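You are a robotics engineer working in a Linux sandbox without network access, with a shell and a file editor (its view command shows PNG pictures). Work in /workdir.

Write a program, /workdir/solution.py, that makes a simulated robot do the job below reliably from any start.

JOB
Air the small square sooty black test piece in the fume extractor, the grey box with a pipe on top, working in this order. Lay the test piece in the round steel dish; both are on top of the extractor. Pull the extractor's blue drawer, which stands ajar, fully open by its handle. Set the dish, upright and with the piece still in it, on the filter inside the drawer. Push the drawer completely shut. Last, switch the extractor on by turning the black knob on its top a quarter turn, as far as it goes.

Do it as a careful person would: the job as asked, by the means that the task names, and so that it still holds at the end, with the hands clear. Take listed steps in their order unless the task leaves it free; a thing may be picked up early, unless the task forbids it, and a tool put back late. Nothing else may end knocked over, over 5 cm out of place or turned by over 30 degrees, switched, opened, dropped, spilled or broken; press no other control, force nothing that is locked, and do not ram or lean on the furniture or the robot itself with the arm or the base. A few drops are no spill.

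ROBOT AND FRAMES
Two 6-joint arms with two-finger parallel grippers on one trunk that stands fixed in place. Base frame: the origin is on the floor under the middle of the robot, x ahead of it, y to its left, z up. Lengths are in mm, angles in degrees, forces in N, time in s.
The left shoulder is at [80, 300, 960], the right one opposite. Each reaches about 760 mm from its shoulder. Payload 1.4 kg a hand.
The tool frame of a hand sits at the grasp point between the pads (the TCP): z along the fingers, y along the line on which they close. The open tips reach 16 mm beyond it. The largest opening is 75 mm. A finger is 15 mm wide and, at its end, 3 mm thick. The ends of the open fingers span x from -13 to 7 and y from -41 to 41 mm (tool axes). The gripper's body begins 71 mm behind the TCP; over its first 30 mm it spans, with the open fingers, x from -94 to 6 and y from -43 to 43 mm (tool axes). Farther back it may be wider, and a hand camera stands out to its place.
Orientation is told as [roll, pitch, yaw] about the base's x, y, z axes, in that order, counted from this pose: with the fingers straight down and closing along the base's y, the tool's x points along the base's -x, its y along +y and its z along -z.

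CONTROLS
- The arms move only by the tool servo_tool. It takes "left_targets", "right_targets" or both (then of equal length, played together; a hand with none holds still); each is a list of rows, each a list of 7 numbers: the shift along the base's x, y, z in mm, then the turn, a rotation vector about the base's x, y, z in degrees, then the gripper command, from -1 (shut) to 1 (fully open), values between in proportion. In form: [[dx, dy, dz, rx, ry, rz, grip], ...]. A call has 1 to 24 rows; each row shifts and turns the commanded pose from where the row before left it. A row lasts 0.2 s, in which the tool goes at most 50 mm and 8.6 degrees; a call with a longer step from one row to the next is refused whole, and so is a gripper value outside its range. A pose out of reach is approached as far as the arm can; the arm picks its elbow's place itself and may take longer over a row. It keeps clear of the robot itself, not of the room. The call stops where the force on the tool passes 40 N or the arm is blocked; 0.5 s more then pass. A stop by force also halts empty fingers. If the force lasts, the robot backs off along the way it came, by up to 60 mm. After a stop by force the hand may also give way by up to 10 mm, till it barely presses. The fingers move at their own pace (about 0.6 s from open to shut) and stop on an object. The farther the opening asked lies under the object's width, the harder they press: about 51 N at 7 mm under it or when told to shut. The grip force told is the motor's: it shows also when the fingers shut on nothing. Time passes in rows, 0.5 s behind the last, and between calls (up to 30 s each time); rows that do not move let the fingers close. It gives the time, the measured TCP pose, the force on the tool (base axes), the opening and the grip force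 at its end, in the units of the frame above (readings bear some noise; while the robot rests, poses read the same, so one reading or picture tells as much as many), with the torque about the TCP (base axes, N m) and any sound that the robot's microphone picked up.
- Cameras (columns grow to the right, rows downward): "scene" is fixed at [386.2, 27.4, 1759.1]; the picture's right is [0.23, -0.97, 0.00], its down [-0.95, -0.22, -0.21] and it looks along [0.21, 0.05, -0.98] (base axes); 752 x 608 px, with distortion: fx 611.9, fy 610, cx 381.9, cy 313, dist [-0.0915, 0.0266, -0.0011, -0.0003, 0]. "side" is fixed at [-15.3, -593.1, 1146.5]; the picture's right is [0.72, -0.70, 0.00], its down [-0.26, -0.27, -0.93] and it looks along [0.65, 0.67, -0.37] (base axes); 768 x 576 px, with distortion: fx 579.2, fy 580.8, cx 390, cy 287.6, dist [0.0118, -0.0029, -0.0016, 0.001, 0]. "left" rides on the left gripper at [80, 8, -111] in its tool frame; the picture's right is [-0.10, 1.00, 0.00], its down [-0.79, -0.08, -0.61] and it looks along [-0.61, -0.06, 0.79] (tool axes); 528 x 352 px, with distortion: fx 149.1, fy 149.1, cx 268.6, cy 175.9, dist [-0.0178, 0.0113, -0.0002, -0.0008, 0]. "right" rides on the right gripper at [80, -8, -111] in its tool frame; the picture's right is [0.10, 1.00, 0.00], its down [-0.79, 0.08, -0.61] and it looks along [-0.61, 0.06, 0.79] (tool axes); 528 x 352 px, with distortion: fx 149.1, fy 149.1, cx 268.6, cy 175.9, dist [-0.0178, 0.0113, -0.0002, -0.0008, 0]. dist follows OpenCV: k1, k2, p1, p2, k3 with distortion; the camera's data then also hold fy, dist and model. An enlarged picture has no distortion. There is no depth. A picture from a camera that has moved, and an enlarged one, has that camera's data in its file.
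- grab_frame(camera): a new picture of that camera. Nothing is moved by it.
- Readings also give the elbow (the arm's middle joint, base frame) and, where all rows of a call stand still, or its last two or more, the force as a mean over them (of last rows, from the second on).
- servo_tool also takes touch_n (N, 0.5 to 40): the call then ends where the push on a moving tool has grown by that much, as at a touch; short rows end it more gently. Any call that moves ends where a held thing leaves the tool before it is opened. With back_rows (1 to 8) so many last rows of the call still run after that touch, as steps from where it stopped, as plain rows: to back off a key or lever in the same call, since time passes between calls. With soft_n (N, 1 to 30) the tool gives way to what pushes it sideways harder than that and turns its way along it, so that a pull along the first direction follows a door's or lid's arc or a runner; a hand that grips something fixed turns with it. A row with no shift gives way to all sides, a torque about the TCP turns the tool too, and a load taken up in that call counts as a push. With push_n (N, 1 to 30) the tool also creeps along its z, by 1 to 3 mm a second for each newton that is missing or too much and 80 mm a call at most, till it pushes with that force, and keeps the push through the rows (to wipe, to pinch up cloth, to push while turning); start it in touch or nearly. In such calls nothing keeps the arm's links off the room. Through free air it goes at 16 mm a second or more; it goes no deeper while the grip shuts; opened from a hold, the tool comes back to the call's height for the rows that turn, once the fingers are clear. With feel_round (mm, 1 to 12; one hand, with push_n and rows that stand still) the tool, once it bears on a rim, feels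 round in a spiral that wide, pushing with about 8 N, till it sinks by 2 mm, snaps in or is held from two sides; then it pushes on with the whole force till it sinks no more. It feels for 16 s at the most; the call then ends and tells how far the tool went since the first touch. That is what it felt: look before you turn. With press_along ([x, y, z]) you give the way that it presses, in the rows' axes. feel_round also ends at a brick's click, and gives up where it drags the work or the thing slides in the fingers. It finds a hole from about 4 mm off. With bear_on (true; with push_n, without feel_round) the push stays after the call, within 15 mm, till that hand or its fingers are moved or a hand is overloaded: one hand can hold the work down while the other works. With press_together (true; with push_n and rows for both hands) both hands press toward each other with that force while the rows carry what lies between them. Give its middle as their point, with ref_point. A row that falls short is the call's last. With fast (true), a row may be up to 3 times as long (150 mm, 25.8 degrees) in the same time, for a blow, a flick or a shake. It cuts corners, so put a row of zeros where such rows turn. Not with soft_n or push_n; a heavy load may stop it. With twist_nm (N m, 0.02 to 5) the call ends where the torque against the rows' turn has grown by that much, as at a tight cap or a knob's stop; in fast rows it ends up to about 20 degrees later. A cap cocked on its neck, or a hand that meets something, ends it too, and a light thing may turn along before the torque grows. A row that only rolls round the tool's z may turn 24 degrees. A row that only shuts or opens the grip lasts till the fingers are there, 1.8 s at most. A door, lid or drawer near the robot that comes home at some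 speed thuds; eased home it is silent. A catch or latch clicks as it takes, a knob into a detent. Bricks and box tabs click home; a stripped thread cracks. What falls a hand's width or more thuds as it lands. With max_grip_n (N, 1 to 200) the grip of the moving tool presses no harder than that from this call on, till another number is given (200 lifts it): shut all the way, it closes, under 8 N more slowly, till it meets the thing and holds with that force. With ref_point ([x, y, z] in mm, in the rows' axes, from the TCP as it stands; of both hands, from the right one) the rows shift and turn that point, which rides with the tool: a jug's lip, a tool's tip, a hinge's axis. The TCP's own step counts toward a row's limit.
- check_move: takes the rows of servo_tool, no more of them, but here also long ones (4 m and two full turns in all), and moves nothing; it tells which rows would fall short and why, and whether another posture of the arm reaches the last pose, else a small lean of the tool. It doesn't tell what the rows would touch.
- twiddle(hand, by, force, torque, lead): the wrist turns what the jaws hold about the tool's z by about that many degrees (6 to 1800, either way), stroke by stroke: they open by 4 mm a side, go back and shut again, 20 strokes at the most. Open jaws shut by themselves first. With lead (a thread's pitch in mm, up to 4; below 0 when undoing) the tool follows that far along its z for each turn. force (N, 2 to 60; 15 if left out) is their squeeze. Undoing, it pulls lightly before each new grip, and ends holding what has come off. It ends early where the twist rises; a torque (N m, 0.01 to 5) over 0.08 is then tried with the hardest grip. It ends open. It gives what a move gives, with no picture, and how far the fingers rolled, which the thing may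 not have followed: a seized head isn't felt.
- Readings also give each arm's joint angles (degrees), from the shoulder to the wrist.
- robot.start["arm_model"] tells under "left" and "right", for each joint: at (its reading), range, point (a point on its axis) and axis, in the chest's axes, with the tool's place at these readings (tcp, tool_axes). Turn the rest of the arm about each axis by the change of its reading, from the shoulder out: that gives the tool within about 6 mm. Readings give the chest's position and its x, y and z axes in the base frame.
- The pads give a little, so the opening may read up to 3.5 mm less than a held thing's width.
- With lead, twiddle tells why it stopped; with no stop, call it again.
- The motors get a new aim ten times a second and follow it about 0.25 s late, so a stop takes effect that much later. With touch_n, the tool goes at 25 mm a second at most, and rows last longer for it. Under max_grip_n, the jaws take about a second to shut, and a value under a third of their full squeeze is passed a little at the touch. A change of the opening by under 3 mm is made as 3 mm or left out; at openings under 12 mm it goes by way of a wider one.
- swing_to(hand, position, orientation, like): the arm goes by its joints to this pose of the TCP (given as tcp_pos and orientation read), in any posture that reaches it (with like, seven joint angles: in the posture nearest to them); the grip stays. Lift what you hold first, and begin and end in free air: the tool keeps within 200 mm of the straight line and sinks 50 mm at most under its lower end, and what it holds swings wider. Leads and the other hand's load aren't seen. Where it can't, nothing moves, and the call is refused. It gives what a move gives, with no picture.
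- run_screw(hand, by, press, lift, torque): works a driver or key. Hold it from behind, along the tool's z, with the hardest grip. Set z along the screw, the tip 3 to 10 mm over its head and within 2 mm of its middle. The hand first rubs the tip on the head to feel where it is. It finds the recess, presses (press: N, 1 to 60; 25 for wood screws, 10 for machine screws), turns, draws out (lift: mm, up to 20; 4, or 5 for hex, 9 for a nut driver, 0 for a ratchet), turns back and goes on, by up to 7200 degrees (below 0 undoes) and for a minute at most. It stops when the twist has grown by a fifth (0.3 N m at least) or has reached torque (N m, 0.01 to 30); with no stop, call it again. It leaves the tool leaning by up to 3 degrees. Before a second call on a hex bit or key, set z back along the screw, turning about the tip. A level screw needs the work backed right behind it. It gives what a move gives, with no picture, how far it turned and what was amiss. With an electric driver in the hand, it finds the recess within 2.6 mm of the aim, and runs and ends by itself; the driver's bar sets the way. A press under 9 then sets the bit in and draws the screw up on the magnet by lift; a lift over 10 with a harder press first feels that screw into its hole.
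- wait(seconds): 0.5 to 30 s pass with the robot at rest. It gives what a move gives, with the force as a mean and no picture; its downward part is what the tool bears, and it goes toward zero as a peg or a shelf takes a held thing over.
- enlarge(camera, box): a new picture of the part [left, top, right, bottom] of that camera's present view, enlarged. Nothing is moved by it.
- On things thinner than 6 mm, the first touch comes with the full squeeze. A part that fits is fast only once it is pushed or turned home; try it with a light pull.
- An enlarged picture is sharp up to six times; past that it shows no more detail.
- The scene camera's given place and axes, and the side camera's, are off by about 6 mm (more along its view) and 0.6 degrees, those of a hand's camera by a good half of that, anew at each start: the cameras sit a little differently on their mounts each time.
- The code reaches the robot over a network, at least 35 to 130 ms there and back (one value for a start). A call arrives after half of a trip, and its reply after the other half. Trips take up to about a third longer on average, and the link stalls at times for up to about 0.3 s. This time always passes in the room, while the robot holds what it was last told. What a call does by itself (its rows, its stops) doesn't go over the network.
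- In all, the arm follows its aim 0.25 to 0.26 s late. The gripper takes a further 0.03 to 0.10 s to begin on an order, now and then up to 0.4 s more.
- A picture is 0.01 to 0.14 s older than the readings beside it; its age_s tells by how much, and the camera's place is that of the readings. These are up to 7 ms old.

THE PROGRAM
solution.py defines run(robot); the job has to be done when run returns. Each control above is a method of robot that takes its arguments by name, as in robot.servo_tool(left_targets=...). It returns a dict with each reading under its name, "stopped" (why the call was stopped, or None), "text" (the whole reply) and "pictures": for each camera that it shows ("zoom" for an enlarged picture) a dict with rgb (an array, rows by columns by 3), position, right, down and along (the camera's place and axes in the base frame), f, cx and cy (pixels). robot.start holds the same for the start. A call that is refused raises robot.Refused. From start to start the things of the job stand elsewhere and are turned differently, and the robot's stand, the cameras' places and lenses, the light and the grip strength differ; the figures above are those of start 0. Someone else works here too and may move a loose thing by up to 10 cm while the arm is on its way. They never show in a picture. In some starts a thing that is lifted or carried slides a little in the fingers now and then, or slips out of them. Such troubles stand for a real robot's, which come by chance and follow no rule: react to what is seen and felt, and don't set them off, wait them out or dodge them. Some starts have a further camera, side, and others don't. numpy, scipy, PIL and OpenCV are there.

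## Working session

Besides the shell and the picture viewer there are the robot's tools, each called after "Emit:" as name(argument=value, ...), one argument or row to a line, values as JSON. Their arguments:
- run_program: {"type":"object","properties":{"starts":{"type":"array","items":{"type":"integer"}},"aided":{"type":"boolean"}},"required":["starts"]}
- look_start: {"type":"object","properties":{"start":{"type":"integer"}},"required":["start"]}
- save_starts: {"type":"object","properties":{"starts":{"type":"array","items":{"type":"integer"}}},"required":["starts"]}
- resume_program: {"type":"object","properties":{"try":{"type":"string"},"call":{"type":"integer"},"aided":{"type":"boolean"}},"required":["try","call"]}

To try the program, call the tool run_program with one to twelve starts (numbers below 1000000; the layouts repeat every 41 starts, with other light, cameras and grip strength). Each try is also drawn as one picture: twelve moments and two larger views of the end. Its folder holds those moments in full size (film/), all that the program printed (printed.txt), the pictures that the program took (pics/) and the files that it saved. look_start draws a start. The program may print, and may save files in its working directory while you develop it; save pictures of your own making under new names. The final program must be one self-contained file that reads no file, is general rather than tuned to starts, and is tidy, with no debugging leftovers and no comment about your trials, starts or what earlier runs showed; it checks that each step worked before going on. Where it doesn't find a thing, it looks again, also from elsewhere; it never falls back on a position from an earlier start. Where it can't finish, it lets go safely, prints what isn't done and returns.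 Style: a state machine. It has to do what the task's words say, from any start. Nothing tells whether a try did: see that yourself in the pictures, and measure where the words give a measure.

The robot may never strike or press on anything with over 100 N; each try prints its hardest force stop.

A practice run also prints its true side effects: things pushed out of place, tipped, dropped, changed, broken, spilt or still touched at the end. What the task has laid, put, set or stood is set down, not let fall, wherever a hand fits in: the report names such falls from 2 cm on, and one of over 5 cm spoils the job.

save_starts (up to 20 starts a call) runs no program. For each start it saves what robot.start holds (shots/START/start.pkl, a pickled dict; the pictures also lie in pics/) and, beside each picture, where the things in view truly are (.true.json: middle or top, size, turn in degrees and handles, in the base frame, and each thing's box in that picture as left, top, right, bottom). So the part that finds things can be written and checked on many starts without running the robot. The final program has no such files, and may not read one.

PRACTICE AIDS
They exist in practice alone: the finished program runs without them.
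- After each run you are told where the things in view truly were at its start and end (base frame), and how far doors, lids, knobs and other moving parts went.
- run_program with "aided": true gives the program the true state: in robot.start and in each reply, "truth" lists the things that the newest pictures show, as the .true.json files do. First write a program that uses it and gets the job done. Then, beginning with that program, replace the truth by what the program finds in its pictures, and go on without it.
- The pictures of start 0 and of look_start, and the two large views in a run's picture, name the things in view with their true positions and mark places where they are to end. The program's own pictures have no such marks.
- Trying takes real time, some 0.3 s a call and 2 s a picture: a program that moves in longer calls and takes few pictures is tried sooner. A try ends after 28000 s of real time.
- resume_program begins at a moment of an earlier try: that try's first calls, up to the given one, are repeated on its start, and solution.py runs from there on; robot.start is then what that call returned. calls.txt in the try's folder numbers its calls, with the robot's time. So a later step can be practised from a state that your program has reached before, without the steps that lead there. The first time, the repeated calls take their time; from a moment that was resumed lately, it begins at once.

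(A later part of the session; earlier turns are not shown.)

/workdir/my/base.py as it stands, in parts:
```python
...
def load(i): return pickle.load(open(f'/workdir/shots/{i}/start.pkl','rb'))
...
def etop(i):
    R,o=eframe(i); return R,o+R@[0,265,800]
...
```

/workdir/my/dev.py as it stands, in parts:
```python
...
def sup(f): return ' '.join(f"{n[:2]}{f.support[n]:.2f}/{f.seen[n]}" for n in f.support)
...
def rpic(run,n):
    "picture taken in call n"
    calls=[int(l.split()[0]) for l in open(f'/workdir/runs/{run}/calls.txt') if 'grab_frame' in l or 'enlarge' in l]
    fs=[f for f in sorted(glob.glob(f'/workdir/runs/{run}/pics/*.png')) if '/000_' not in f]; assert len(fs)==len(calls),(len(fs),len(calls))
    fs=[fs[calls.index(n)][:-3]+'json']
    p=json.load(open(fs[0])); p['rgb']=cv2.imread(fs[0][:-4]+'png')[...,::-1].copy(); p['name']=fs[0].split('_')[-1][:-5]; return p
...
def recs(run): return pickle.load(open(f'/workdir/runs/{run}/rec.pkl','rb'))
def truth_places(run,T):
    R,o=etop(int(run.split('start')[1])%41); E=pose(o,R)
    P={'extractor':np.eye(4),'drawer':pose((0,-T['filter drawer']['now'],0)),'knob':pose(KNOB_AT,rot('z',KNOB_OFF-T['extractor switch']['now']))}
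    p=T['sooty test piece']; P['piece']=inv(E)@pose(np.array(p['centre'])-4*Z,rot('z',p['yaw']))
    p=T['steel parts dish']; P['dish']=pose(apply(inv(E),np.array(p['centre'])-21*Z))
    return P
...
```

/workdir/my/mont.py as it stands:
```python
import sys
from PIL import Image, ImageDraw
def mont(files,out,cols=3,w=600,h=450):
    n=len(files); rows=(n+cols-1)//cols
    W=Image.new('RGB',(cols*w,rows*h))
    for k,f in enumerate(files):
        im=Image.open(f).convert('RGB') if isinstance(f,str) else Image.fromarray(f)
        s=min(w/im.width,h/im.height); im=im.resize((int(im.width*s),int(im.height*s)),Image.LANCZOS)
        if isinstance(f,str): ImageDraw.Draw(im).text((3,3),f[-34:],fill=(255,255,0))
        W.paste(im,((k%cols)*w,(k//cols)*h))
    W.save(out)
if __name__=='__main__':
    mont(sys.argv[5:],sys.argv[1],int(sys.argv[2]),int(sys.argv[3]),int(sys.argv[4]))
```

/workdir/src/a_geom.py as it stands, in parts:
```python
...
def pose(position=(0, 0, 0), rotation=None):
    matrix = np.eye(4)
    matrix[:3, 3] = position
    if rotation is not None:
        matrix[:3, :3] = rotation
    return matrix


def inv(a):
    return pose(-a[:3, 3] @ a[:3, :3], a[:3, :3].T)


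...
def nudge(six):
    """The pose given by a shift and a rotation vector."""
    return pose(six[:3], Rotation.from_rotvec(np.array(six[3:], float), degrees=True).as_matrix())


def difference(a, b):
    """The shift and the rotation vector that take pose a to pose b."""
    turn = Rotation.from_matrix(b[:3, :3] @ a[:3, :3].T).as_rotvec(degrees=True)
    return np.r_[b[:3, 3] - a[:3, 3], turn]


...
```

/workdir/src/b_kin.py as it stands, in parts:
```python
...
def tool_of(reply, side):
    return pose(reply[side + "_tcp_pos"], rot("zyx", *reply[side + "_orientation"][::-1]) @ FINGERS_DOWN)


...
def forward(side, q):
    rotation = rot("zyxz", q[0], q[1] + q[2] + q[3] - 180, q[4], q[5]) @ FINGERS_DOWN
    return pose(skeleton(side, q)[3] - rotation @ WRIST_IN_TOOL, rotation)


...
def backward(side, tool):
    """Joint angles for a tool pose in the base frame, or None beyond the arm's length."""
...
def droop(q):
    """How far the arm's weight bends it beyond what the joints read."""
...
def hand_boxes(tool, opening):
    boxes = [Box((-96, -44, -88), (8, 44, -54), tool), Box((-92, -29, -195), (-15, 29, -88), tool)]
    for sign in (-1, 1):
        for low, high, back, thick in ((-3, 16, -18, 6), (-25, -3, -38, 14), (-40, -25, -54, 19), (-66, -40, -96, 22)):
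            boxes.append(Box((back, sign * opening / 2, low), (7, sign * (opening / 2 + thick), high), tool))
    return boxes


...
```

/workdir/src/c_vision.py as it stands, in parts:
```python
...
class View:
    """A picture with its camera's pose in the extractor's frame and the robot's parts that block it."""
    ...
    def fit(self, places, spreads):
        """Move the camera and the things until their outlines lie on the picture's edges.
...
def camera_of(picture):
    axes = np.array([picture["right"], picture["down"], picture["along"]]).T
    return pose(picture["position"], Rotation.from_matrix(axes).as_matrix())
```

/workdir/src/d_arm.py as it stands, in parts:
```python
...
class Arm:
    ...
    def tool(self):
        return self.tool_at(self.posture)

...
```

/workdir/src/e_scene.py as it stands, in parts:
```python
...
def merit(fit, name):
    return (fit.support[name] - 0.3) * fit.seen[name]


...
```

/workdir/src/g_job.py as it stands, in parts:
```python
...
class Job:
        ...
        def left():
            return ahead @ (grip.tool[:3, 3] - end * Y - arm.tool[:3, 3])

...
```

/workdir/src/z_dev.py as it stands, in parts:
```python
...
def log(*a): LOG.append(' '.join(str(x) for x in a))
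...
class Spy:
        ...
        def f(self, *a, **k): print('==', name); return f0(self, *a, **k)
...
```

View /tmp/a.png

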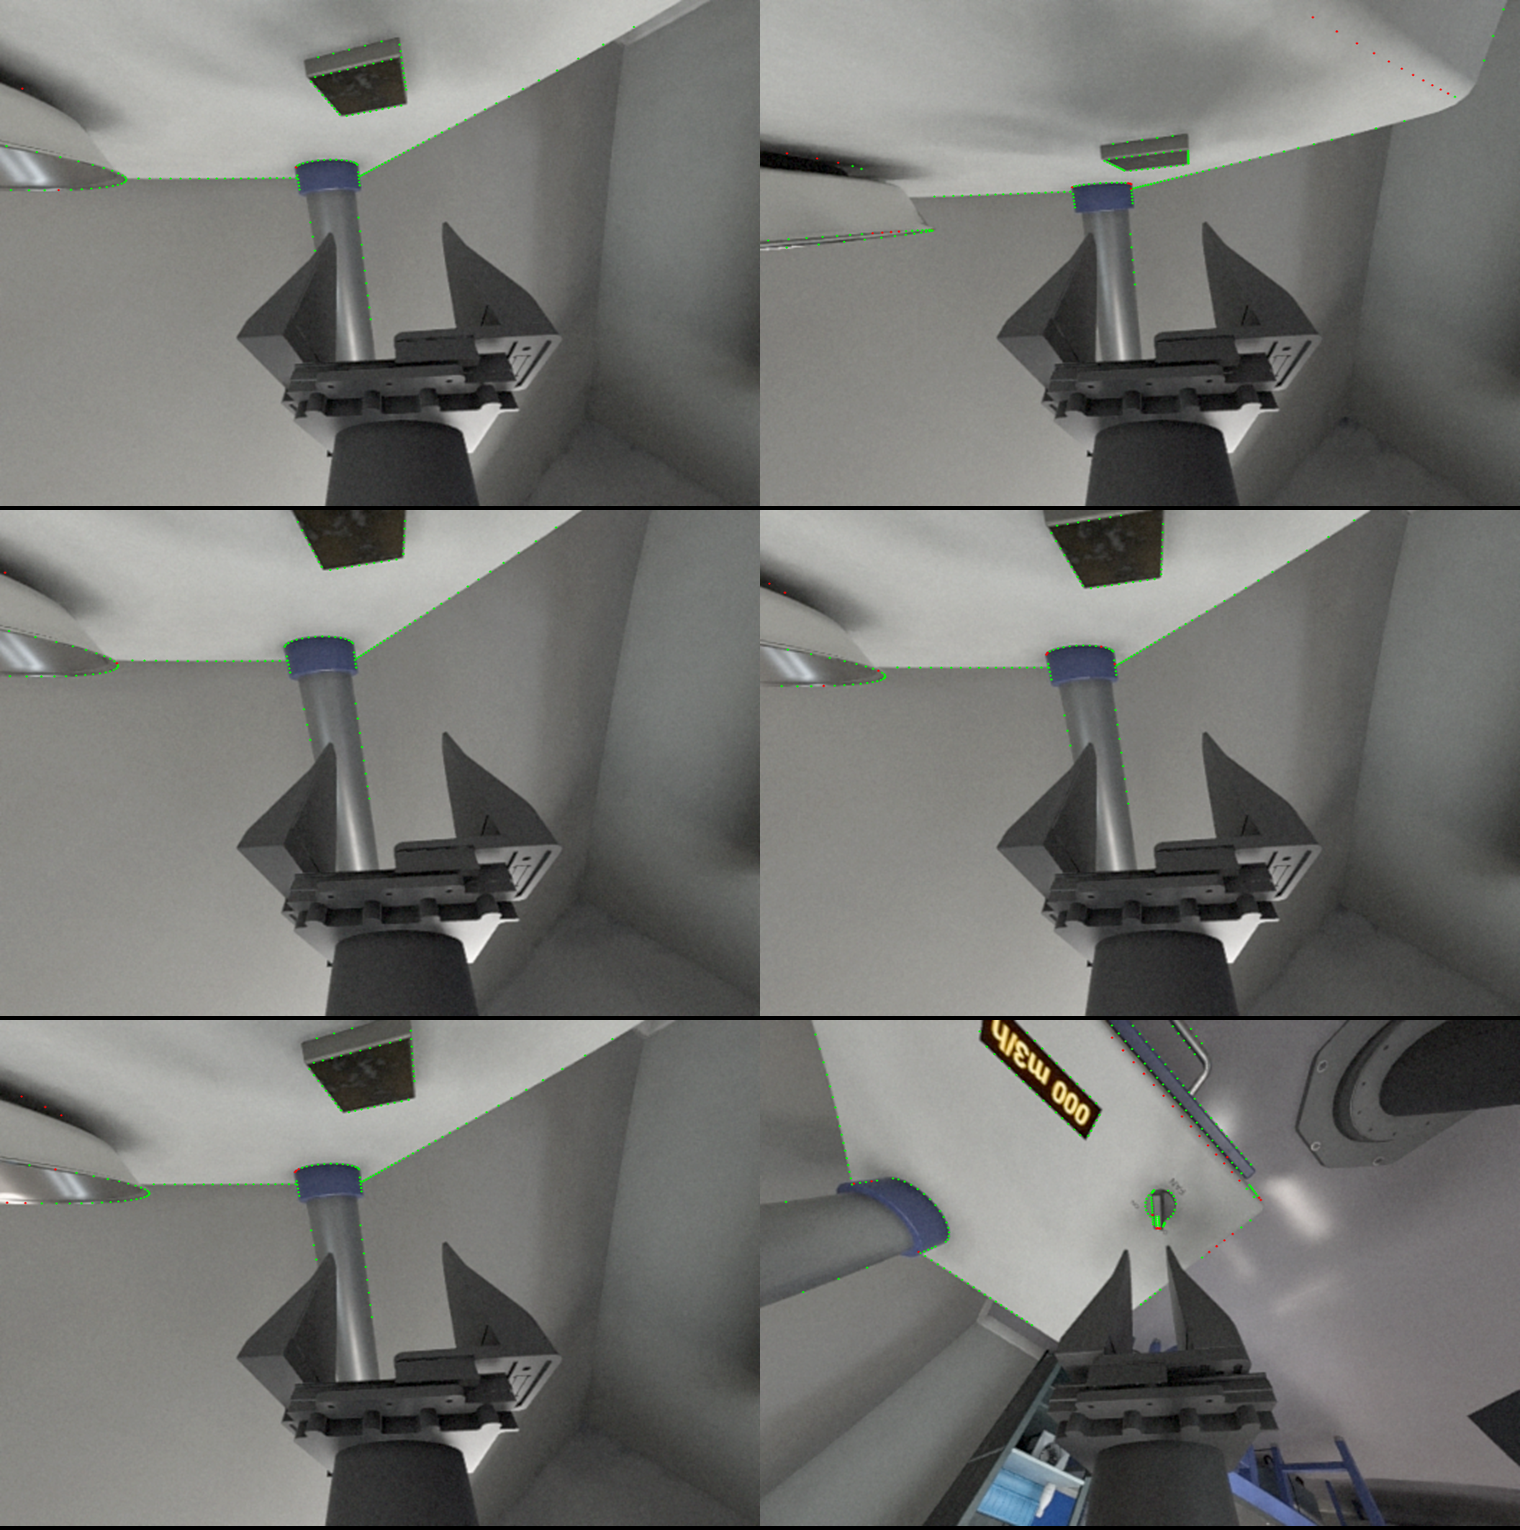

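```bash
cd /workdir/my && grep -c UNTRUSTED ../runs/01[3-6]*/log.txt | tr '\n' ' '; cat > t14.py <<'E'
from dev import *
from scipy.optimize import least_squares
out=[]
for run in sys.argv[1:]:
    i=int(run.split('start')[1]); R,o=etop(i%41); E=pose(o,R); st=load(i)
    for side in ('left','right'):
        told_mount=inv(tool_of(st,side))@camera_of(st['pictures'][side]); D=[]
        for r in recs(run):
            if r[0]!='hand' or r[2]!=side: continue
            p=rpic(run,r[1]); q=backward(side,camera_of(p)@inv(told_mount))
            cam=r[4]
            if np.allclose(r[3],r[4]):
                P=truth_places(run,r[-1]); tool=r[5]; P={k:P[k] for k in r[7]}; bestf=None
                for k in range(20):
                    d=np.random.default_rng(k).standard_normal(6)*[15,5,15,1,4,1]*(k>0)
                    v=View(p,tool@nudge(d)@inv(tool)@r[3],hand_boxes(tool@nudge(d),r[6]),tool@nudge(d)); f=v.fit(P,{'camera':(8,8,8,2,2,2)}); m=sum(merit(f,n) for n in f.support)
                    if bestf is None or m>bestf[0]: bestf=(m,f)
                cam=bestf[1].camera
            if q is not None: D.append((r[1],q,E@cam))
        out.append((run,side,told_mount,D))
pickle.dump(out,open('/tmp/cal.pkl','wb'))
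E
OMP_NUM_THREADS=1 python3 t14.py $(cd ../runs; ls -d 014_start22 014_start30 015* 016*); cat > t15.py <<'E'
from dev import *
from scipy.optimize import least_squares
rows=[]
for run,side,mount,D in pickle.load(open('/tmp/cal.pkl','rb')):
    if len(D)<6: continue
    def res(x,DD):
        return np.array([difference(nudge(x[6:12])@forward(side,q+x[:6]+droop(q))@mount@nudge(x[12:]),c) for n,q,c in DD])
    G=[d for d in D if d[1][2]>43]
    if len(G)<4: continue
    s=least_squares(lambda x:np.r_[(res(x,G)/[1.5,1.5,1.5,.3,.3,.3]).ravel(),x/[.7,.9,1.2,2.2,2.2,2.2,3,3,3,.1,.1,.1,3,3,4,.3,.3,.3]],np.zeros(18))
    for (n,q,c),r in zip(D,res(s.x,D)): rows.append((q[2],run,side[0],n,q,r))
for r in sorted(rows,key=lambda r:r[0]):
    if r[0]<46 or np.linalg.norm(r[5][:3])>5: print(r[1],r[2],r[3],r[4],r[5])
E
OMP_NUM_THREADS=1 python3 t15.py
```

```text
../runs/014_start22/log.txt:1 ../runs/014_start3/log.txt:0 ../runs/014_start30/log.txt:3 ../runs/014_start4/log.txt:0 ../runs/015_start0/log.txt:0 ../runs/015_start15/log.txt:1 ../runs/015_start3/log.txt:0 ../runs/015_start32/log.txt:0 ../runs/015_start6/log.txt:1 ../runs/015_start9/log.txt:1 ../runs/016_start0/log.txt:4 ../runs/016_start1/log.txt:0 ../runs/016_start10/log.txt:0 ../runs/016_start11/log.txt:0 ../runs/016_start28/log.txt:0 ../runs/016_start32/log.txt:0 ../runs/016_start35/log.txt:0 ../runs/016_start38/log.txt:1 016_start0 l 178 [-14.1  64.6  26.6  84.   -0.  100.8] [-8.7 -2.  18.4 -1.3 -4.3  0.1]
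016_start1 l 133 [-19.8  67.   27.   84.    0.5 108.8] [-2.4 -1.4  0.1  0.3 -0.   0.3]
015_start9 l 123 [-18.7  66.6  27.4  82.9  -3.  109.1] [ 1.  -8.3  3.  -0.4 -3.6 -0.7]
014_start30 l 183 [-22.   65.4  27.5  73.2  -1.8  12.8] [-0.6 -2.4 -2.2  0.3 -0.4  0.3]
016_start38 l 112 [-20.2  60.6  28.6  76.6  -0.5 107.1] [-15.    0.8 -27.6   2.4   3.2   0.1]
015_start9 l 34 [-18.8  70.3  29.2  29.9  -1.4  -2.7] [ 1.  -1.6  1.1 -0.6 -0.3 -1. ]
014_start30 l 37 [  5.7  70.5  29.3  36.1 -35.  -27.8] [ 8.6  0.2 21.9  0.3 -4.3  0.4]
015_start6 l 211 [-15.1  66.7  29.4  77.2  -0.2 104.6] [ 1.6 -0.9  0.3  0.3 -0.8  0.1]
016_start0 l 180 [-14.4  67.9  29.5  74.8   0.1 101.4] [-14.7  -0.4  -3.6  -0.3  -0.7   0.1]
016_start35 l 12 [ -4.6  69.9  29.6  26.7 -16.3 -11.1] [ 1.  -0.5  3.1 -0.2 -0.4  0.1]
016_start10 l 130 [-15.5  66.3  29.7  75.7   1.4 104.6] [-6.8  0.4 -1.9  0.2 -0.4 -0. ]
016_start28 l 15 [-5.8 73.6 29.7 21.5 -6.2 -3.1] [-7.5 -5.3  0.7 -0.4 -0.7  0.3]
016_start35 l 35 [ -0.9  64.9  30.   44.9 -15.5 -18.3] [ 0.6 -0.1  1.  -0.3 -0.5  0.1]
016_start28 l 27 [-5.5 76.6 30.1 17.1 -6.1 -3. ] [-4.8 -4.4 -1.7 -0.4 -0.4  0.1]
016_start28 l 13 [-6.2 68.2 30.3 25.3 -5.5 -2.5] [-6.6 -3.2  0.3 -0.4 -0.6  0.5]
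014_start30 l 163 [-18.6  65.5  30.5  81.6  -1.7 109.1] [-0.1  0.1 -2.3  0.7 -0.2  0.1]
016_start1 l 131 [-19.7  60.3  30.7  87.    0.8 109. ] [-3.6  0.1 -1.3  0.1 -0.3  0. ]
015_start6 l 209 [-14.9  60.9  30.8  80.8   0.5 104. ] [ 0.8 -0.8 -0.5  0.2 -0.8  0.1]
016_start38 l 114 [-20.5  64.3  31.   77.2  -0.4 107.1] [-12.    0.8  -2.8   0.7  -0.9  -0. ]
016_start10 l 128 [-15.2  60.6  31.   79.6   1.8 103.8] [-7.8  1.5 -2.5 -0.1 -0.5 -0.1]
016_start35 l 14 [ -4.7  73.9  31.   20.9 -16.3 -11.2] [ 1.5  0.1  3.1 -0.3 -0.2 -0. ]
016_start28 l 115 [-19.6  65.   31.   82.3  -0.5 111.6] [ -7.  -10.9  -0.4   1.6  -0.3   0.1]
016_start28 l 11 [-5.3 68.  31.5 26.  -5.1 -4. ] [-7.9 -3.8 -2.9 -0.2  0.1  0.7]
016_start35 l 10 [ -4.4  68.1  31.5  24.9 -16.  -11.5] [ 2.  -0.   2.6 -0.3 -0.4  0. ]
016_start32 l 108 [-21.3  65.9  31.5  68.7  -1.3 109.5] [-9.1 -0.4  2.1  0.1  0.6 -0. ]
016_start28 l 113 [-19.6  59.   31.6  84.2  -0.1 111.7] [ -7.2 -10.9  -1.1   1.6  -0.7   0.2]
015_start0 l 13 [-1.7 75.3 31.9 16.3 -9.5 -9.2] [-2.7  0.8 -0.9 -0.1 -0.  -0. ]
016_start11 l 107 [-19.5  64.3  31.9  80.7  -0.3 109.1] [ -8.4 -12.4   0.4   1.6  -1.1  -0.1]
016_start32 l 106 [-21.1  60.4  32.   73.5  -0.6 109.6] [-9.1 -0.6  2.1  0.   0.7 -0.1]
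015_start9 l 121 [-18.8  59.7  32.1  85.6  -2.2 107.1] [ 0.1 -6.2  1.6 -0.6 -3.7 -0.6]
014_start30 l 161 [-18.3  59.5  32.6  85.9  -1.2 107.2] [ 0.1  1.9 -1.6  0.1 -0.5  0.1]
016_start11 l 105 [-19.7  58.8  32.8  81.5   0.4 109.8] [ -7.2 -10.    1.1   1.2  -1.3   0.2]
016_start0 l 65 [-1.5 71.2 33.  14.6 -9.9 -8.7] [ 5.5  2.  17.7 -0.3 -2.8  0. ]
016_start0 l 73 [ -1.2  71.3  33.6  14.5 -10.4  -8.7] [ 5.2  2.1 15.4 -0.3 -2.5  0.1]
016_start1 l 32 [  4.8  67.8  34.   28.9 -31.  -25.8] [-2.4  0.9  2.1 -0.  -0.2  0.4]
014_start30 l 13 [  2.9  79.7  34.2  -1.7 -36.7 -12.8] [-3.4 -2.  -0.3 -1.2 -1.3 -0.1]
014_start22 l 10 [ 48.7  59.9  34.3  70.8 -18.1 -47.5] [-2.5 -1.7 -1.1  0.3 -0.4  0.2]
015_start3 l 62 [-9.1 57.3 35.  66.6 -9.7 25. ] [-6.8 -0.5 -5.6  0.4  3.  -0. ]
016_start0 l 11 [ -1.   69.6  35.7  17.4 -10.   -9.4] [ 1.4  1.9  9.9 -0.3 -1.4  0.2]
016_start38 l 25 [-19.6  68.3  36.   14.9 -21.8 -15.9] [-3.6  0.1  1.5  0.1 -0.   0.3]
015_start6 l 32 [  6.4  66.5  36.3  29.6 -35.2 -29.4] [-0.9 -0.1  1.8  0.2 -0.1  0.7]
016_start10 l 46 [-18.4  65.6  37.6  27.    2.6  -1. ] [-1.1  4.  -0.1 -0.  -0.2 -0.2]
016_start0 l 42 [ -1.4  68.2  37.8  12.5 -10.4  -8.9] [-1.5  2.1  4.1 -0.4 -0.2  0.1]
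014_start30 l 11 [  2.6  73.1  38.7  -0.3 -35.8 -12.5] [-2.6 -2.7  2.3  0.1 -0.5  0.3]
015_start9 l 11 [ 10.7  65.6  38.7  28.5 -46.1 -35.9] [ 9.3 -3.3  1.6  1.   0.3 -1.2]
016_start0 l 87 [ -1.6  76.2  38.9   4.5 -10.5  -9. ] [-2.   0.7  1.5 -0.3  0.1 -0.2]
014_start22 l 12 [ 47.9  62.4  39.1  65.2 -17.1 -46.8] [-3.5 -0.  -2.2  0.1 -0.7  0.1]
016_start32 l 11 [-3.6 66.  39.5 13.4 11.5  9. ] [-2.4  0.2  2.5 -0.2 -0.2  0.3]
016_start28 l 72 [-24.   61.8  39.8  48.4 -21.6 -63.4] [ 2.1 -1.3  0.3  0.2  0.4  0. ]
015_start32 l 44 [-4.  66.6 40.1 11.6 11.3  9.6] [ 0.2 -0.2 -0.3  0.   0.1 -0. ]
016_start0 l 89 [-23.   67.5  40.2  20.    1.4  -2.8] [-1.3  0.6 -0.6  0.1  0.1  0.3]
015_start0 l 11 [-1.6 66.6 40.5 15.1 -8.9 -9.2] [-2.5 -1.2 -0.6  0.   0.   0.4]
016_start28 l 29 [-23.4  64.4  40.6  26.8  -0.1   1.6] [-4.6 -1.9 -1.8  0.1 -0.5  0.2]
016_start11 l 24 [-21.1  64.1  40.9  21.7 -17.5 -15.1] [-3.2 -1.5  1.2  0.  -0.4  0.3]
016_start0 l 27 [-30.7  62.3  41.1  33.    5.2 -25.3] [-2.1  1.3 -0.   0.1 -0.   0.2]
016_start10 l 11 [  1.3  69.3  41.1   3.4 -17.2  -9.4] [-3.2 -0.   3.6 -0.1 -0.1  0.3]
015_start32 l 66 [-3.9 66.  41.3 10.7 11.2  9.5] [ 0.3 -0.7 -0.1  0.   0.  -0. ]
015_start32 l 99 [-4.1 66.  41.3 10.9 11.4  9.6] [ 0.4 -0.5  0.1  0.   0.   0. ]
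015_start32 l 88 [-4.3 65.9 41.4 10.7 11.7  9.7] [ 0.5 -0.6 -0.1  0.  -0.   0. ]
015_start32 l 22 [-4.3 65.9 41.4 10.2 11.3  9.8] [ 0.3 -0.1  0.3 -0.   0.1 -0.1]
014_start30 l 54 [  5.6  71.1  41.4  21.2 -35.  -27.2] [-13.1 -22.6 -20.8 -10.2 -10.3   2.7]
016_start1 l 34 [  4.5  68.5  41.5  20.9 -31.3 -26.1] [-2.8 -0.1  2.2 -0.  -0.2  0.6]
015_start32 l 77 [-4.  65.9 41.5 10.4 11.7  9.7] [ 0.3 -0.5 -0.   0.  -0.  -0. ]
016_start35 l 37 [ -1.   64.4  41.6  34.7 -15.6 -17.9] [ 0.6 -1.8  1.3 -0.2 -0.2  0.2]
016_start10 l 13 [ -0.2  74.2  41.6  -2.6 -16.3  -8.3] [-1.4  1.9  1.8 -0.2 -0.5  0.2]
016_start0 l 77 [-1.7 72.2 41.6  5.9 -9.8 -8.8] [-1.4 -0.3  1.8 -0.1 -0.4  0.4]
015_start32 l 33 [-4.3 65.5 42.1 10.1 11.5  9.7] [ 0.4 -0.3 -0.1  0.   0.  -0. ]
015_start32 l 55 [-4.4 65.6 42.3 10.  11.4  9.8] [ 0.5 -0.4  0.   0.   0.  -0. ]
014_start30 l 41 [  5.6  67.1  42.4  24.5 -34.3 -26.8] [-3.4 -1.1  0.8  0.  -0.2  0.4]
015_start6 l 14 [  4.7  77.1  42.7 -11.8 -40.1 -13. ] [ 4.3 11.3 -0.7  1.4  0.7 -0.9]
015_start3 l 64 [-10.7  57.7  42.9  56.7  -8.9  26.4] [-1.2 -0.3  2.  -0.1  0.3 -0. ]
016_start1 l 45 [  4.6  70.4  42.9  17.3 -31.4 -25.6] [ 0.4 -0.3  0.3 -0.5  0.1  0. ]
015_start32 l 11 [-4.  64.5 43.2  9.8 12.2  9.5] [ 0.4 -0.1  0.   0.   0.1 -0. ]
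015_start9 l 22 [ 11.6  63.4  43.3  25.9 -46.3 -36.9] [ 8.8 -3.1  1.5  1.   0.3 -1.1]
015_start9 l 71 [-24.8  56.5  43.8  37.  -13.1 -38.9] [ 1.8  3.6  2.8  0.6 -0.3 -0.2]
015_start6 l 11 [  5.2  71.1  43.8  -6.6 -40.3 -13.6] [-0.3 -0.4  2.6 -0.1  0.3  0.1]
016_start0 l 125 [-31.4  59.6  44.1  27.5  -0.4 -24.3] [-2.1  1.5  1.  -0.2 -0.1  0.2]
016_start28 l 62 [-25.   53.4  44.3  52.2 -21.4 -62.7] [-0.4  0.3  1.9  0.1 -0.2  0.3]
016_start0 l 54 [ -1.3  73.6  44.4   0.8 -10.1  -8.4] [-0.2  1.2  1.2 -0.3  0.1 -0.5]
015_start6 l 44 [  6.3  69.2  44.7  19.1 -35.5 -29.8] [-2.6  0.9 -2.1 -0.1 -0.3 -0.4]
016_start0 l 16 [-31.1  57.6  44.8  39.2   2.9 -24.4] [ 0.9  0.6 -0.8 -0.  -0.   0.3]
016_start0 l 29 [-31.3  64.9  45.   27.2   6.  -25.7] [-0.1  0.4 -0.8  0.  -0.3  0.4]
016_start35 l 45 [ -1.2  64.3  45.   31.  -15.  -17.8] [ 0.5 -2.4  0.5 -0.1 -0.1  0.4]
016_start1 l 11 [  5.   69.2  45.1  -1.9 -35.8 -15.7] [-1.7 -1.3  2.1 -0.2 -0.1  0.1]
015_start3 l 69 [-11.7  58.4  45.3  55.9  -9.1  27.2] [-1.6 -1.8  1.2  0.   0.2 -0.2]
014_start22 l 102 [-41.   78.9  45.3  68.1  25.9  39.5] [-0.9  0.6 -0.7  0.2 -0.1 -0.1]
015_start6 l 79 [-2.7 52.2 45.5 63.6 -2.8 48.9] [-0.3  0.3  2.5 -0.2 -0.2  0.1]
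016_start0 l 44 [ -1.5  71.2  45.6   3.7 -10.2  -8.8] [-0.4  1.3  2.3 -0.2 -0.2  0.1]
016_start28 l 64 [-24.5  57.8  45.6  47.5 -21.8 -63.3] [-0.3 -2.5  2.9 -0.  -0.2 -0. ]
016_start32 l 13 [-4.2 68.3 45.8  4.5 11.8  9.9] [-1.1 -0.6  2.  -0.1 -0.2  0.5]
014_start22 l 104 [-38.4  83.2  46.   62.4  25.6  36.7] [-2.3  0.4 -1.5  0.8 -0.8 -0.2]
015_start9 l 13 [ 11.4  65.8  49.   18.2 -46.3 -36.4] [10.5 -2.   0.6  0.9  0.4 -1.2]
015_start9 l 24 [ 11.6  65.2  49.3  18.3 -46.4 -37.1] [10.  -1.6  1.1  1.   0.3 -1.1]
015_start9 l 32 [ 11.3  67.2  50.2  14.9 -46.7 -36.5] [-35.5  -1.4  -5.   -5.4  -1.8   5.8]
014_start22 l 23 [ 49.3  41.7  79.9  46.  -17.4 -50.5] [-5.2  3.2 -1.5 -0.9 -0.9 -0.5]
016_start38 l 3 [-0.  26.7 93.1 59.7 -0.5 -0.4] [ 3.4  2.9 -4.  -0.5  0.4 -0.3]
015_start32 l 3 [-0.2 26.8 93.1 59.8  0.5 -0.3] [-0.1  4.9  1.6 -1.   1.1  0.1]
016_start32 l 3 [-0.2 26.8 93.1 59.8  0.5 -0.3] [ 0.9 -4.5 -7.7 -0.3 -0.5  0.1]
014_start30 r 5 [ 0.3 26.8 93.3 60.  -0.2  0.3] [-3.2  1.4  4.4 -1.5 -0.9  0.1]
014_start22 l 164 [35.3 18.9 94.5 69.7  0.5 -1.5] [ 5.5 -5.9 -5.5  1.1  1.4  0.2]
014_start22 l 129 [35.7 19.1 95.3 69.4  0.5 -1.2] [ 5.6 -9.4  3.2  1.8  1.4  0.2]
014_start22 l 2 [ 62.   24.3  96.5  59.2   0.5 -61.8] [ 6.2  4.1  3.7 -0.6  1.5 -0.4]
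015_start15 l 3 [ 62.   24.5  97.1  58.3   0.5 -61.8] [ 4.3  0.2  6.  -0.2  0.9 -0.3]
015_start15 l 38 [-21.4  68.4 118.1 -53.9  38.6 -14.5] [-8.  -1.5 -4.6  1.4 -0.5 -0.2]
014_start30 r 92 [-15.7  38.  151.  -28.2  15.9 -33.3] [ 0.2  5.8  0.4  0.5  0.  -0.6]
```

```bash
cd /workdir && cat build.sh && cp solution.py /tmp/sol_keep.py && cat > solution.py <<'E'
import time
def run(robot):
    print(robot.start["text"])
    for k in range(3):
        r = robot.grab_frame(camera="left"); print(r["text"][:300], r["pictures"]["left"]["position"], r["pictures"]["left"]["age_s"], list(r))
    r = robot.wait(seconds=1.0); print(r["left_tcp_pos"], r["left_joint angles"])
    r = robot.grab_frame(camera="left"); print(r["pictures"]["left"]["position"], r["pictures"]["left"]["age_s"])
    r = robot.servo_tool(left_targets=[[0,0,0,0,0,0,1]]*3); print(r["left_tcp_pos"], r["left_joint angles"])
    for k in range(2):
        r = robot.grab_frame(camera="left"); print(r["pictures"]["left"]["position"], r["pictures"]["left"]["age_s"])
E
```

```text
#!/bin/bash
# build.sh [dev [experiment.py]]
cd /workdir; cat src/[a-y]_*.py > solution.py
[ -n "$2" ] && cat "$2" >> solution.py
[ "$1" = dev ] && cat src/z_dev.py >> solution.py
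python3 -m py_compile solution.py
```

Emit:
resume_program(
  try="016_start0",
  call=64,
  aided=true,
)

```text
start 0: the program ran to its end; ended at 126 s after 8 calls; force stops 0; side effects: none; picture: runs/017_start0/film.png
truly, at the start (base frame, mm): sooty test piece middle [761.0, 263.0, 804.0], turned -6.0 degrees; steel parts dish middle [655.0, 67.0, 821.0], turned -40.0 degrees; filter drawer middle [617.0, -33.0, 607.0], slid to 60.0 (shut 0.0, open 300.0); used filter middle [693.0, 42.0, 584.0], turned -45.0 degrees; extractor switch middle [587.0, 121.0, 811.0], turned to 0.0 degrees (shut 0.0, open 90.0); fire extinguisher middle [225.0, -580.0, 809.0], turned -135.0 degrees
truly, at the end (base frame, mm): sooty test piece middle [764.0, 261.0, 804.0], turned -13.0 degrees; steel parts dish middle [686.0, 39.0, 821.0], turned -44.0 degrees; filter drawer middle [617.0, -33.0, 607.0], slid to 60.0 (shut 0.0, open 300.0); used filter middle [693.0, 42.0, 584.0], turned -45.0 degrees; extractor switch middle [587.0, 121.0, 811.0], turned to 0.0 degrees (shut 0.0, open 90.0); fire extinguisher middle [225.0, -580.0, 809.0], turned -135.0 degrees
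truly, parts that move: filter drawer slides from 0 (shut) to 300 (open) mm: 60 at the start, 60 to 60 on the way, 60 at the end; extractor switch turns from 0 (shut) to 90 (open) degrees: 0 at the start, 0 to 0 on the way, 0 at the end
t: 122.8
left_tcp_pos: [769.7, 259.4, 888.6]
left_orientation: [6.2, -61.3, -19.8]
left_ft_force: [8.9, 0.2, 1.9]
left_torque: [-0.03, 0.12, 0.05]
left_opening: 75.1
left_finger_force: 0.0
left_joint angles: [1.5, 71.4, 0.0, 32.9, 14.7, 80.1, -8.8]
left_elbow: [329.9, 292.9, 1044.1]
right_tcp_pos: [304.6, -304.3, 985.5]
right_orientation: [-0.5, 0.0, -0.1]
right_ft_force: [0.6, -0.9, -0.1]
right_torque: [-0.03, 0.01, 0.02]
right_opening: 75.1
right_finger_force: 0.0
right_joint angles: [-0.6, 3.6, 0.0, 99.7, 76.8, 90.5, -0.5]
right_elbow: [95.9, -299.8, 1223.1]
left joints allow a turn about the tool's z of: [110.0, -120.0]
chest position: [-0.1, -0.1, 959.9]
chest axes: [[1.0, 0.0, 0.0], [0.0, 1.0, 0.0], [0.0, 0.0, 1.0]]
taken [640.1 302.4 871.5] 0.026 ['stopped', 'text', 'taken', 'truth', 'pictures']
taken [639.8 302.4 871. ] 0.046 ['stopped', 'text', 'taken', 'truth', 'pictures']
taken [639.9 302.4 871.1] 0.043 ['stopped', 'text', 'taken', 'truth', 'pictures']
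[768.2, 259.3, 884.3] [1.5, 71.4, 0.0, 33.4, 14.7, 80.1, -8.8]
[638.4 302.5 868.3] 0.033
[768.1, 259.3, 884.1] [1.5, 71.4, 0.0, 33.4, 14.7, 80.1, -8.8]
[638.3 302.5 868.2] 0.023
[638.3 302.5 868.1] 0.043
```

```bash
cd /workdir/my && ls ../runs/017_start0/pics/*.png | tail -8; cat > t16.py <<'E'
from dev import *
run='016_start0'
r=[r for r in recs(run) if r[0]=='hand' and r[1]==65][0]
for fn in sorted(glob.glob('/workdir/runs/017_start0/pics/*left.json'))[-7:]:
    p=json.load(open(fn)); p['rgb']=cv2.imread(fn[:-4]+'png')[...,::-1].copy()
    P=truth_places(run,r[-1]); tool=r[5]; P={k:P[k] for k in r[7]}
    bestf=None
    for k in range(12):
        d=np.random.default_rng(k).standard_normal(6)*[15,5,15,1,4,1]*(k>0)
        v=View(p,tool@nudge(d)@inv(tool)@r[3],hand_boxes(tool@nudge(d),r[6]),tool@nudge(d))
        f=v.fit(P,{'camera':(8,8,8,2,2,2)})
        m=sum(merit(f,n) for n in f.support)
        if bestf is None or m>bestf[0]: bestf=(m,f)
    f=bestf[1]; print(fn[-14:],p.get('age_s'),p['position'],sup(f),difference(r[3],f.camera))
E
OMP_NUM_THREADS=1 python3 t16.py
```

```text
../runs/017_start0/pics/083_left.png
../runs/017_start0/pics/084_left.png
../runs/017_start0/pics/085_left.png
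../runs/017_start0/pics/088_left.png
../runs/017_start0/pics/090_left.png
../runs/017_start0/pics/091_left.png
/083_left.json 0.026 [640.1, 302.4, 871.5] ex0.77/86 dr0.00/0 di0.65/25 pi0.93/24 [ 3.4  5.6 16.6  2.  -2.   0.4]
/084_left.json 0.046 [639.8, 302.4, 871.0] ex0.77/87 dr0.00/0 di0.63/27 pi0.95/30 [ 2.2  4.2 12.6  1.6 -1.6  0.4]
/085_left.json 0.043 [639.9, 302.4, 871.1] ex0.74/87 dr0.00/0 di0.67/30 pi0.95/40 [ 0.4  2.3  8.3  1.  -1.   0.5]
/088_left.json 0.033 [638.4, 302.5, 868.3] ex0.75/88 dr0.00/0 di0.58/36 pi0.94/45 [-4.8 -2.6 -1.9 -0.3  0.3  0.4]
/090_left.json 0.023 [638.3, 302.5, 868.2] ex0.75/88 dr0.00/0 di0.61/36 pi0.94/45 [-4.7 -2.6 -2.1 -0.3  0.3  0.4]
/091_left.json 0.043 [638.3, 302.5, 868.1] ex0.75/88 dr0.00/0 di0.59/36 pi0.94/45 [-4.7 -2.8 -2.1 -0.3  0.3  0.5]
```

```bash
cd /workdir/runs && cp /tmp/sol_keep.py ../solution.py; grep -B1 -A2 UNTRUSTED 014_start22/log.txt 014_start30/log.txt 015*/log.txt 016_start38/log.txt | sed 's/log.txt//; s/, /,/g' | cut -c1-200
```

```text
014_start22/-   #15 l n3 d[-4,0,-52] at [-92.7,9.6,50.6] q[50,42,78,48,-17,-50] F[-1,-1,1] tz-0.05 o74.9 
014_start22/:  #16 look l UNTRUSTED jump [-2.2,0.9,1.2,-0.3,-0.5,-0.6] ex0.68/28 dr0.00/0 di0.55/65 pi0.93/40
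014_start22/-  #16 spot piece hand True 0.89/40 [-90.6,8.5,0.0] yaw -2 tilt 0.0 true [-89.0,8.0,0.0] yaw -2 tilt 0
014_start22/-   #17 l n3 d[2,-4,-13] at [-92.5,7.1,39.5] q[49,42,80,46,-17,-50] F[0,0,2] tz-0.06 o74.9 
--
014_start30/-   #12 l n3 d[2,4,-40] at [-92.1,124.4,47.6] q[3,80,34,-2,-37,-13] F[-2,0,3] tz0.06 o75.0 
014_start30/:  #13 look l UNTRUSTED jump [-1.5,-0.8,1.5,-0.2,-0.0,-0.2] ex0.47/49 dr0.00/0 di0.31/45 pi0.44/20
014_start30/-  #13 spot piece hand False 0.37/40 0.00/0 [-63.2,129.9,0.0] yaw 5 tilt 0.0 true [-62.1,130.1,0.0] yaw 5 tilt 0
014_start30/-  #14 spot piece fixed False 0.96/16 0.50/40 [-63.2,129.9,0.0] yaw 5 tilt 0.0 true [-62.1,130.1,0.0] yaw 5 tilt 0
--
014_start30/-   #36 l n5 d[20,-19,22] at [-164.3,112.6,83.7] q[6,70,30,36,-35,-28] F[5,1,0] tz-0.04 o74.5 
014_start30/:  #37 look l UNTRUSTED jump [-1.3,4.4,6.7,-0.3,-0.4,1.1] ex0.04/113 dr0.00/0 di0.12/87 pi0.09/40
014_start30/-  #37 spot piece hand False 0.53/29 0.47/13 [-156.0,116.3,0.0] yaw 8 tilt 0.0 true [-156.2,115.3,0.0] yaw 9 tilt 0
014_start30/-  #38 spot piece fixed False 0.50/40 0.49/40 [-156.0,116.3,0.0] yaw 8 tilt 0.0 true [-156.2,115.3,0.0] yaw 9 tilt 0
--
014_start30/-  #54 load piece 0.66/22 [3.0,-0.0,1.3,0.4,-7.3,-0.5] 0.67/22 [3.0,-0.0,1.4,0.5,-7.5,-0.7] [-156.2,115.9,16.8] yaw 9 tilt 0.3 true [-157.6,115.3,15.0] yaw 9 tilt 0 lead [-0.0,-1.2,0.3,-0.
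014_start30/:  #54 look l UNTRUSTED jump [0.0,-2.0,4.3,0.4,-1.0,0.4] ex0.41/67 dr0.00/0 di0.24/65
014_start30/-[141s] == lay_piece
014_start30/-   #55 l n14 d[-81,-120,35] at [-133.7,-24.6,70.3] q[-13,46,75,13,0,-1] F[7,-2,-2] tz-0.06 o48.9 
--
015_start15/-   #37 l n3 d[29,16,-24] at [-27.6,-336.9,-153.8] q[-21,68,118,-54,39,-14] F[-3,1,5] tz0.05 o36.1 
015_start15/:  #38 look l UNTRUSTED jump [-0.8,-2.4,-0.5,0.2,-0.3,0.0] ex0.07/24 dr0.53/74 di0.00/0 pi0.00/0
015_start15/-  #38 spot drawer hand True 0.52/73 0.00/0 [0.0,-59.2,0.0] yaw 0 tilt 0.0 true 60.0
015_start15/-   #39 l n3 d[8,7,-8] at [-21.9,-329.5,-163.7] q[-20,71,116,-54,37,-16] F[-2,-1,3] tz0.09 o36.1 
--
015_start6/-   #13 l n3 d[5,-10,-42] at [-104.0,82.7,44.8] q[5,77,43,-12,-40,-13] F[1,0,0] tz-0.04 o75.1 
015_start6/:  #14 look l UNTRUSTED jump [-0.7,4.2,-4.0,0.1,0.3,-0.1] ex0.70/24 dr0.00/0 di0.32/44 pi0.00/0
015_start6/-  #14 spot piece hand False 0.39/27 0.31/34 [-82.3,87.7,0.0] yaw 13 tilt 0.0 true [-82.6,87.0,0.0] yaw 13 tilt 0
015_start6/-  #15 spot piece fixed True 0.93/31 [-82.2,87.7,0.0] yaw 13 tilt 0.0 true [-82.6,87.0,0.0] yaw 13 tilt 0
--
015_start9/-  #32 load piece 0.75/40  0.68/32  0.66/42  [-0.5,-0.3,0.4,0.2,-3.3,-0.5] [-177.5,135.2,17.1] yaw 2 tilt 2.9 true [-180.2,136.5,14.0] yaw 2 tilt 1
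015_start9/:  #32 look l UNTRUSTED jump [0.5,1.1,1.8,-0.2,2.3,0.1] ex0.33/82 dr0.00/0 di0.31/75
015_start9/-[138s] == lay_piece
015_start9/-   #33 l n21 d[-8,-247,25] at [-19.1,-40.9,75.5] q[-19,70,29,30,-1,-3] F[-10,4,-2] tz-0.07 o49.0 
--
016_start38/-   #111 l n19 d[237,-226,-77] at [-110.3,-130.2,109.8] q[-20,60,31,76,-1,107] F[-16,7,-6] tz-0.03 o25.3 
016_start38/:  #112 look l UNTRUSTED jump [-8.2,-7.5,1.8,0.5,-0.3,0.4] ex0.18/127 dr0.62/79 di0.00/0 pi0.00/0 kn0.32/44
016_start38/-   #113 l n3 d[2,-3,-48] at [-121.5,-137.8,64.1] q[-20,63,33,76,0,107] F[-4,1,0] tz-0.04 o25.3 
016_start38/-  #114 look l  jump [-0.9,-1.7,1.4,2.0,-0.1,-0.0] ex0.74/88 dr0.58/62 di0.00/0 pi0.00/0 kn0.87/40
```

```bash
cd /workdir/my && cat ed.py && cat > t17.py <<'E'
import re,glob,sys
import numpy as np
rows=[]
for f in sorted(sum([glob.glob(f'/workdir/runs/{a}*/log.txt') for a in sys.argv[2:]],[])):
    for l in open(f):
        m=re.match(r' +#(\d+) spot (\w+) (\w+) (\w+) ([\d.]+)/(\d+)(?: ([\d.]+)/(\d+))? \[(.*?)\].*true \[(.*?)\]',l)
        if m and m[2]==sys.argv[1]:
            a=np.array(eval(m[9])); b=np.array(eval(m[10]))
            rows.append((m[3],m[4],round(b[2]/14),float(m[5]),int(m[6]),float(m[7] or 0),int(m[8] or 0),np.linalg.norm(a-b),f.split('/')[3]+':'+m[1]))
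for key in sorted({r[:3] for r in rows}):
    R=[r for r in rows if r[:3]==key]; R.sort(key=lambda r:(r[3]-.3)*r[4]*(1 if key[1]=='True' else -1))
    print(key,len(R),'best:',' '.join(f'{r[3]}/{r[4]}' for r in R[:6]),'| second:',' '.join(f'{r[5]}/{r[6]}' for r in sorted(R,key=lambda r:-(r[5]-.3)*r[6])[:4]),'| err',' '.join(f'{r[7]:.0f}@{r[8]}' for r in sorted(R,key=lambda r:-r[7])[:2]))
E
python3 t17.py piece 015 016; python3 t17.py dish 015 016
```

```text
def sub(f,a,b,n=1):
    f='/workdir/src/'+f+'.py'; s=open(f).read(); assert a in s,(f,a); open(f,'w').write(s.replace(a,b) if n==0 else s.replace(a,b,n))
def between(f,a,b,new):
    "replace from the start of a up to the start of b (None: the end)"
    f='/workdir/src/'+f+'.py'; s=open(f).read(); i=s.index(a); j=len(s) if b is None else s.index(b,i+1); open(f,'w').write(s[:i]+new+s[j:])
('fixed', 'False', -13) 3 best: 0.58/40 0.58/40 0.59/25 | second: 0.57/40 0.52/40 0.49/20 | err 4@016_start38:82 4@016_start38:86
('fixed', 'False', 0) 87 best: 0.9/22 0.9/22 0.95/20 0.91/16 0.91/16 0.9/16 | second: 0.73/20 0.93/13 0.45/45 0.54/24 | err 21@016_start10:30 21@016_start10:31
('fixed', 'False', 1) 1 best: 0.64/40 | second: 0.37/24 | err 2@016_start32:32
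('fixed', 'True', -13) 12 best: 0.67/40 0.69/40 0.73/40 0.75/40 0.76/40 0.76/40 | second: 0.0/0 0.0/0 0.0/0 0.0/0 | err 6@016_start35:105 3@016_start38:87
('fixed', 'True', 0) 42 best: 0.88/24 0.91/25 0.69/40 0.81/32 0.93/31 0.81/40 | second: 0.85/22 0.82/21 0.73/23 0.71/22 | err 2@016_start28:9 2@016_start11:8
('fixed', 'True', 1) 24 best: 0.7/40 0.7/40 0.74/40 0.76/40 0.8/40 0.81/40 | second: 0.0/0 0.0/0 0.0/0 0.0/0 | err 3@016_start32:56 2@015_start9:47
('hand', 'False', 0) 27 best: 0.9/58 0.79/58 0.79/58 0.77/58 0.77/58 0.77/58 | second: 0.56/58 0.52/58 0.48/58 0.45/58 | err 2@016_start10:13 2@016_start1:13
('hand', 'True', 0) 53 best: 0.67/45 0.88/40 0.86/45 0.88/45 0.88/45 0.88/45 | second: 0.49/45 0.38/33 0.0/0 0.0/0 | err 53@016_start0:13 4@015_start3:12
('fixed', 'True', -14) 12 best: 0.54/120 0.65/120 0.67/120 0.69/120 0.7/120 0.7/120 | second: 0.0/0 0.0/0 0.0/0 0.0/0 | err 6@016_start35:104 4@016_start11:80
('fixed', 'True', 0) 61 best: 0.55/109 0.57/109 0.57/109 0.57/109 0.57/109 0.57/109 | second: 0.0/0 0.0/0 0.0/0 0.0/0 | err 2@016_start32:55 2@015_start32:8
('hand', 'True', 0) 38 best: 0.44/87 0.51/81 0.49/92 0.53/84 0.54/83 0.57/75 | second: 0.0/0 0.0/0 0.0/0 0.0/0 | err 3@016_start1:82 3@016_start1:80
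```

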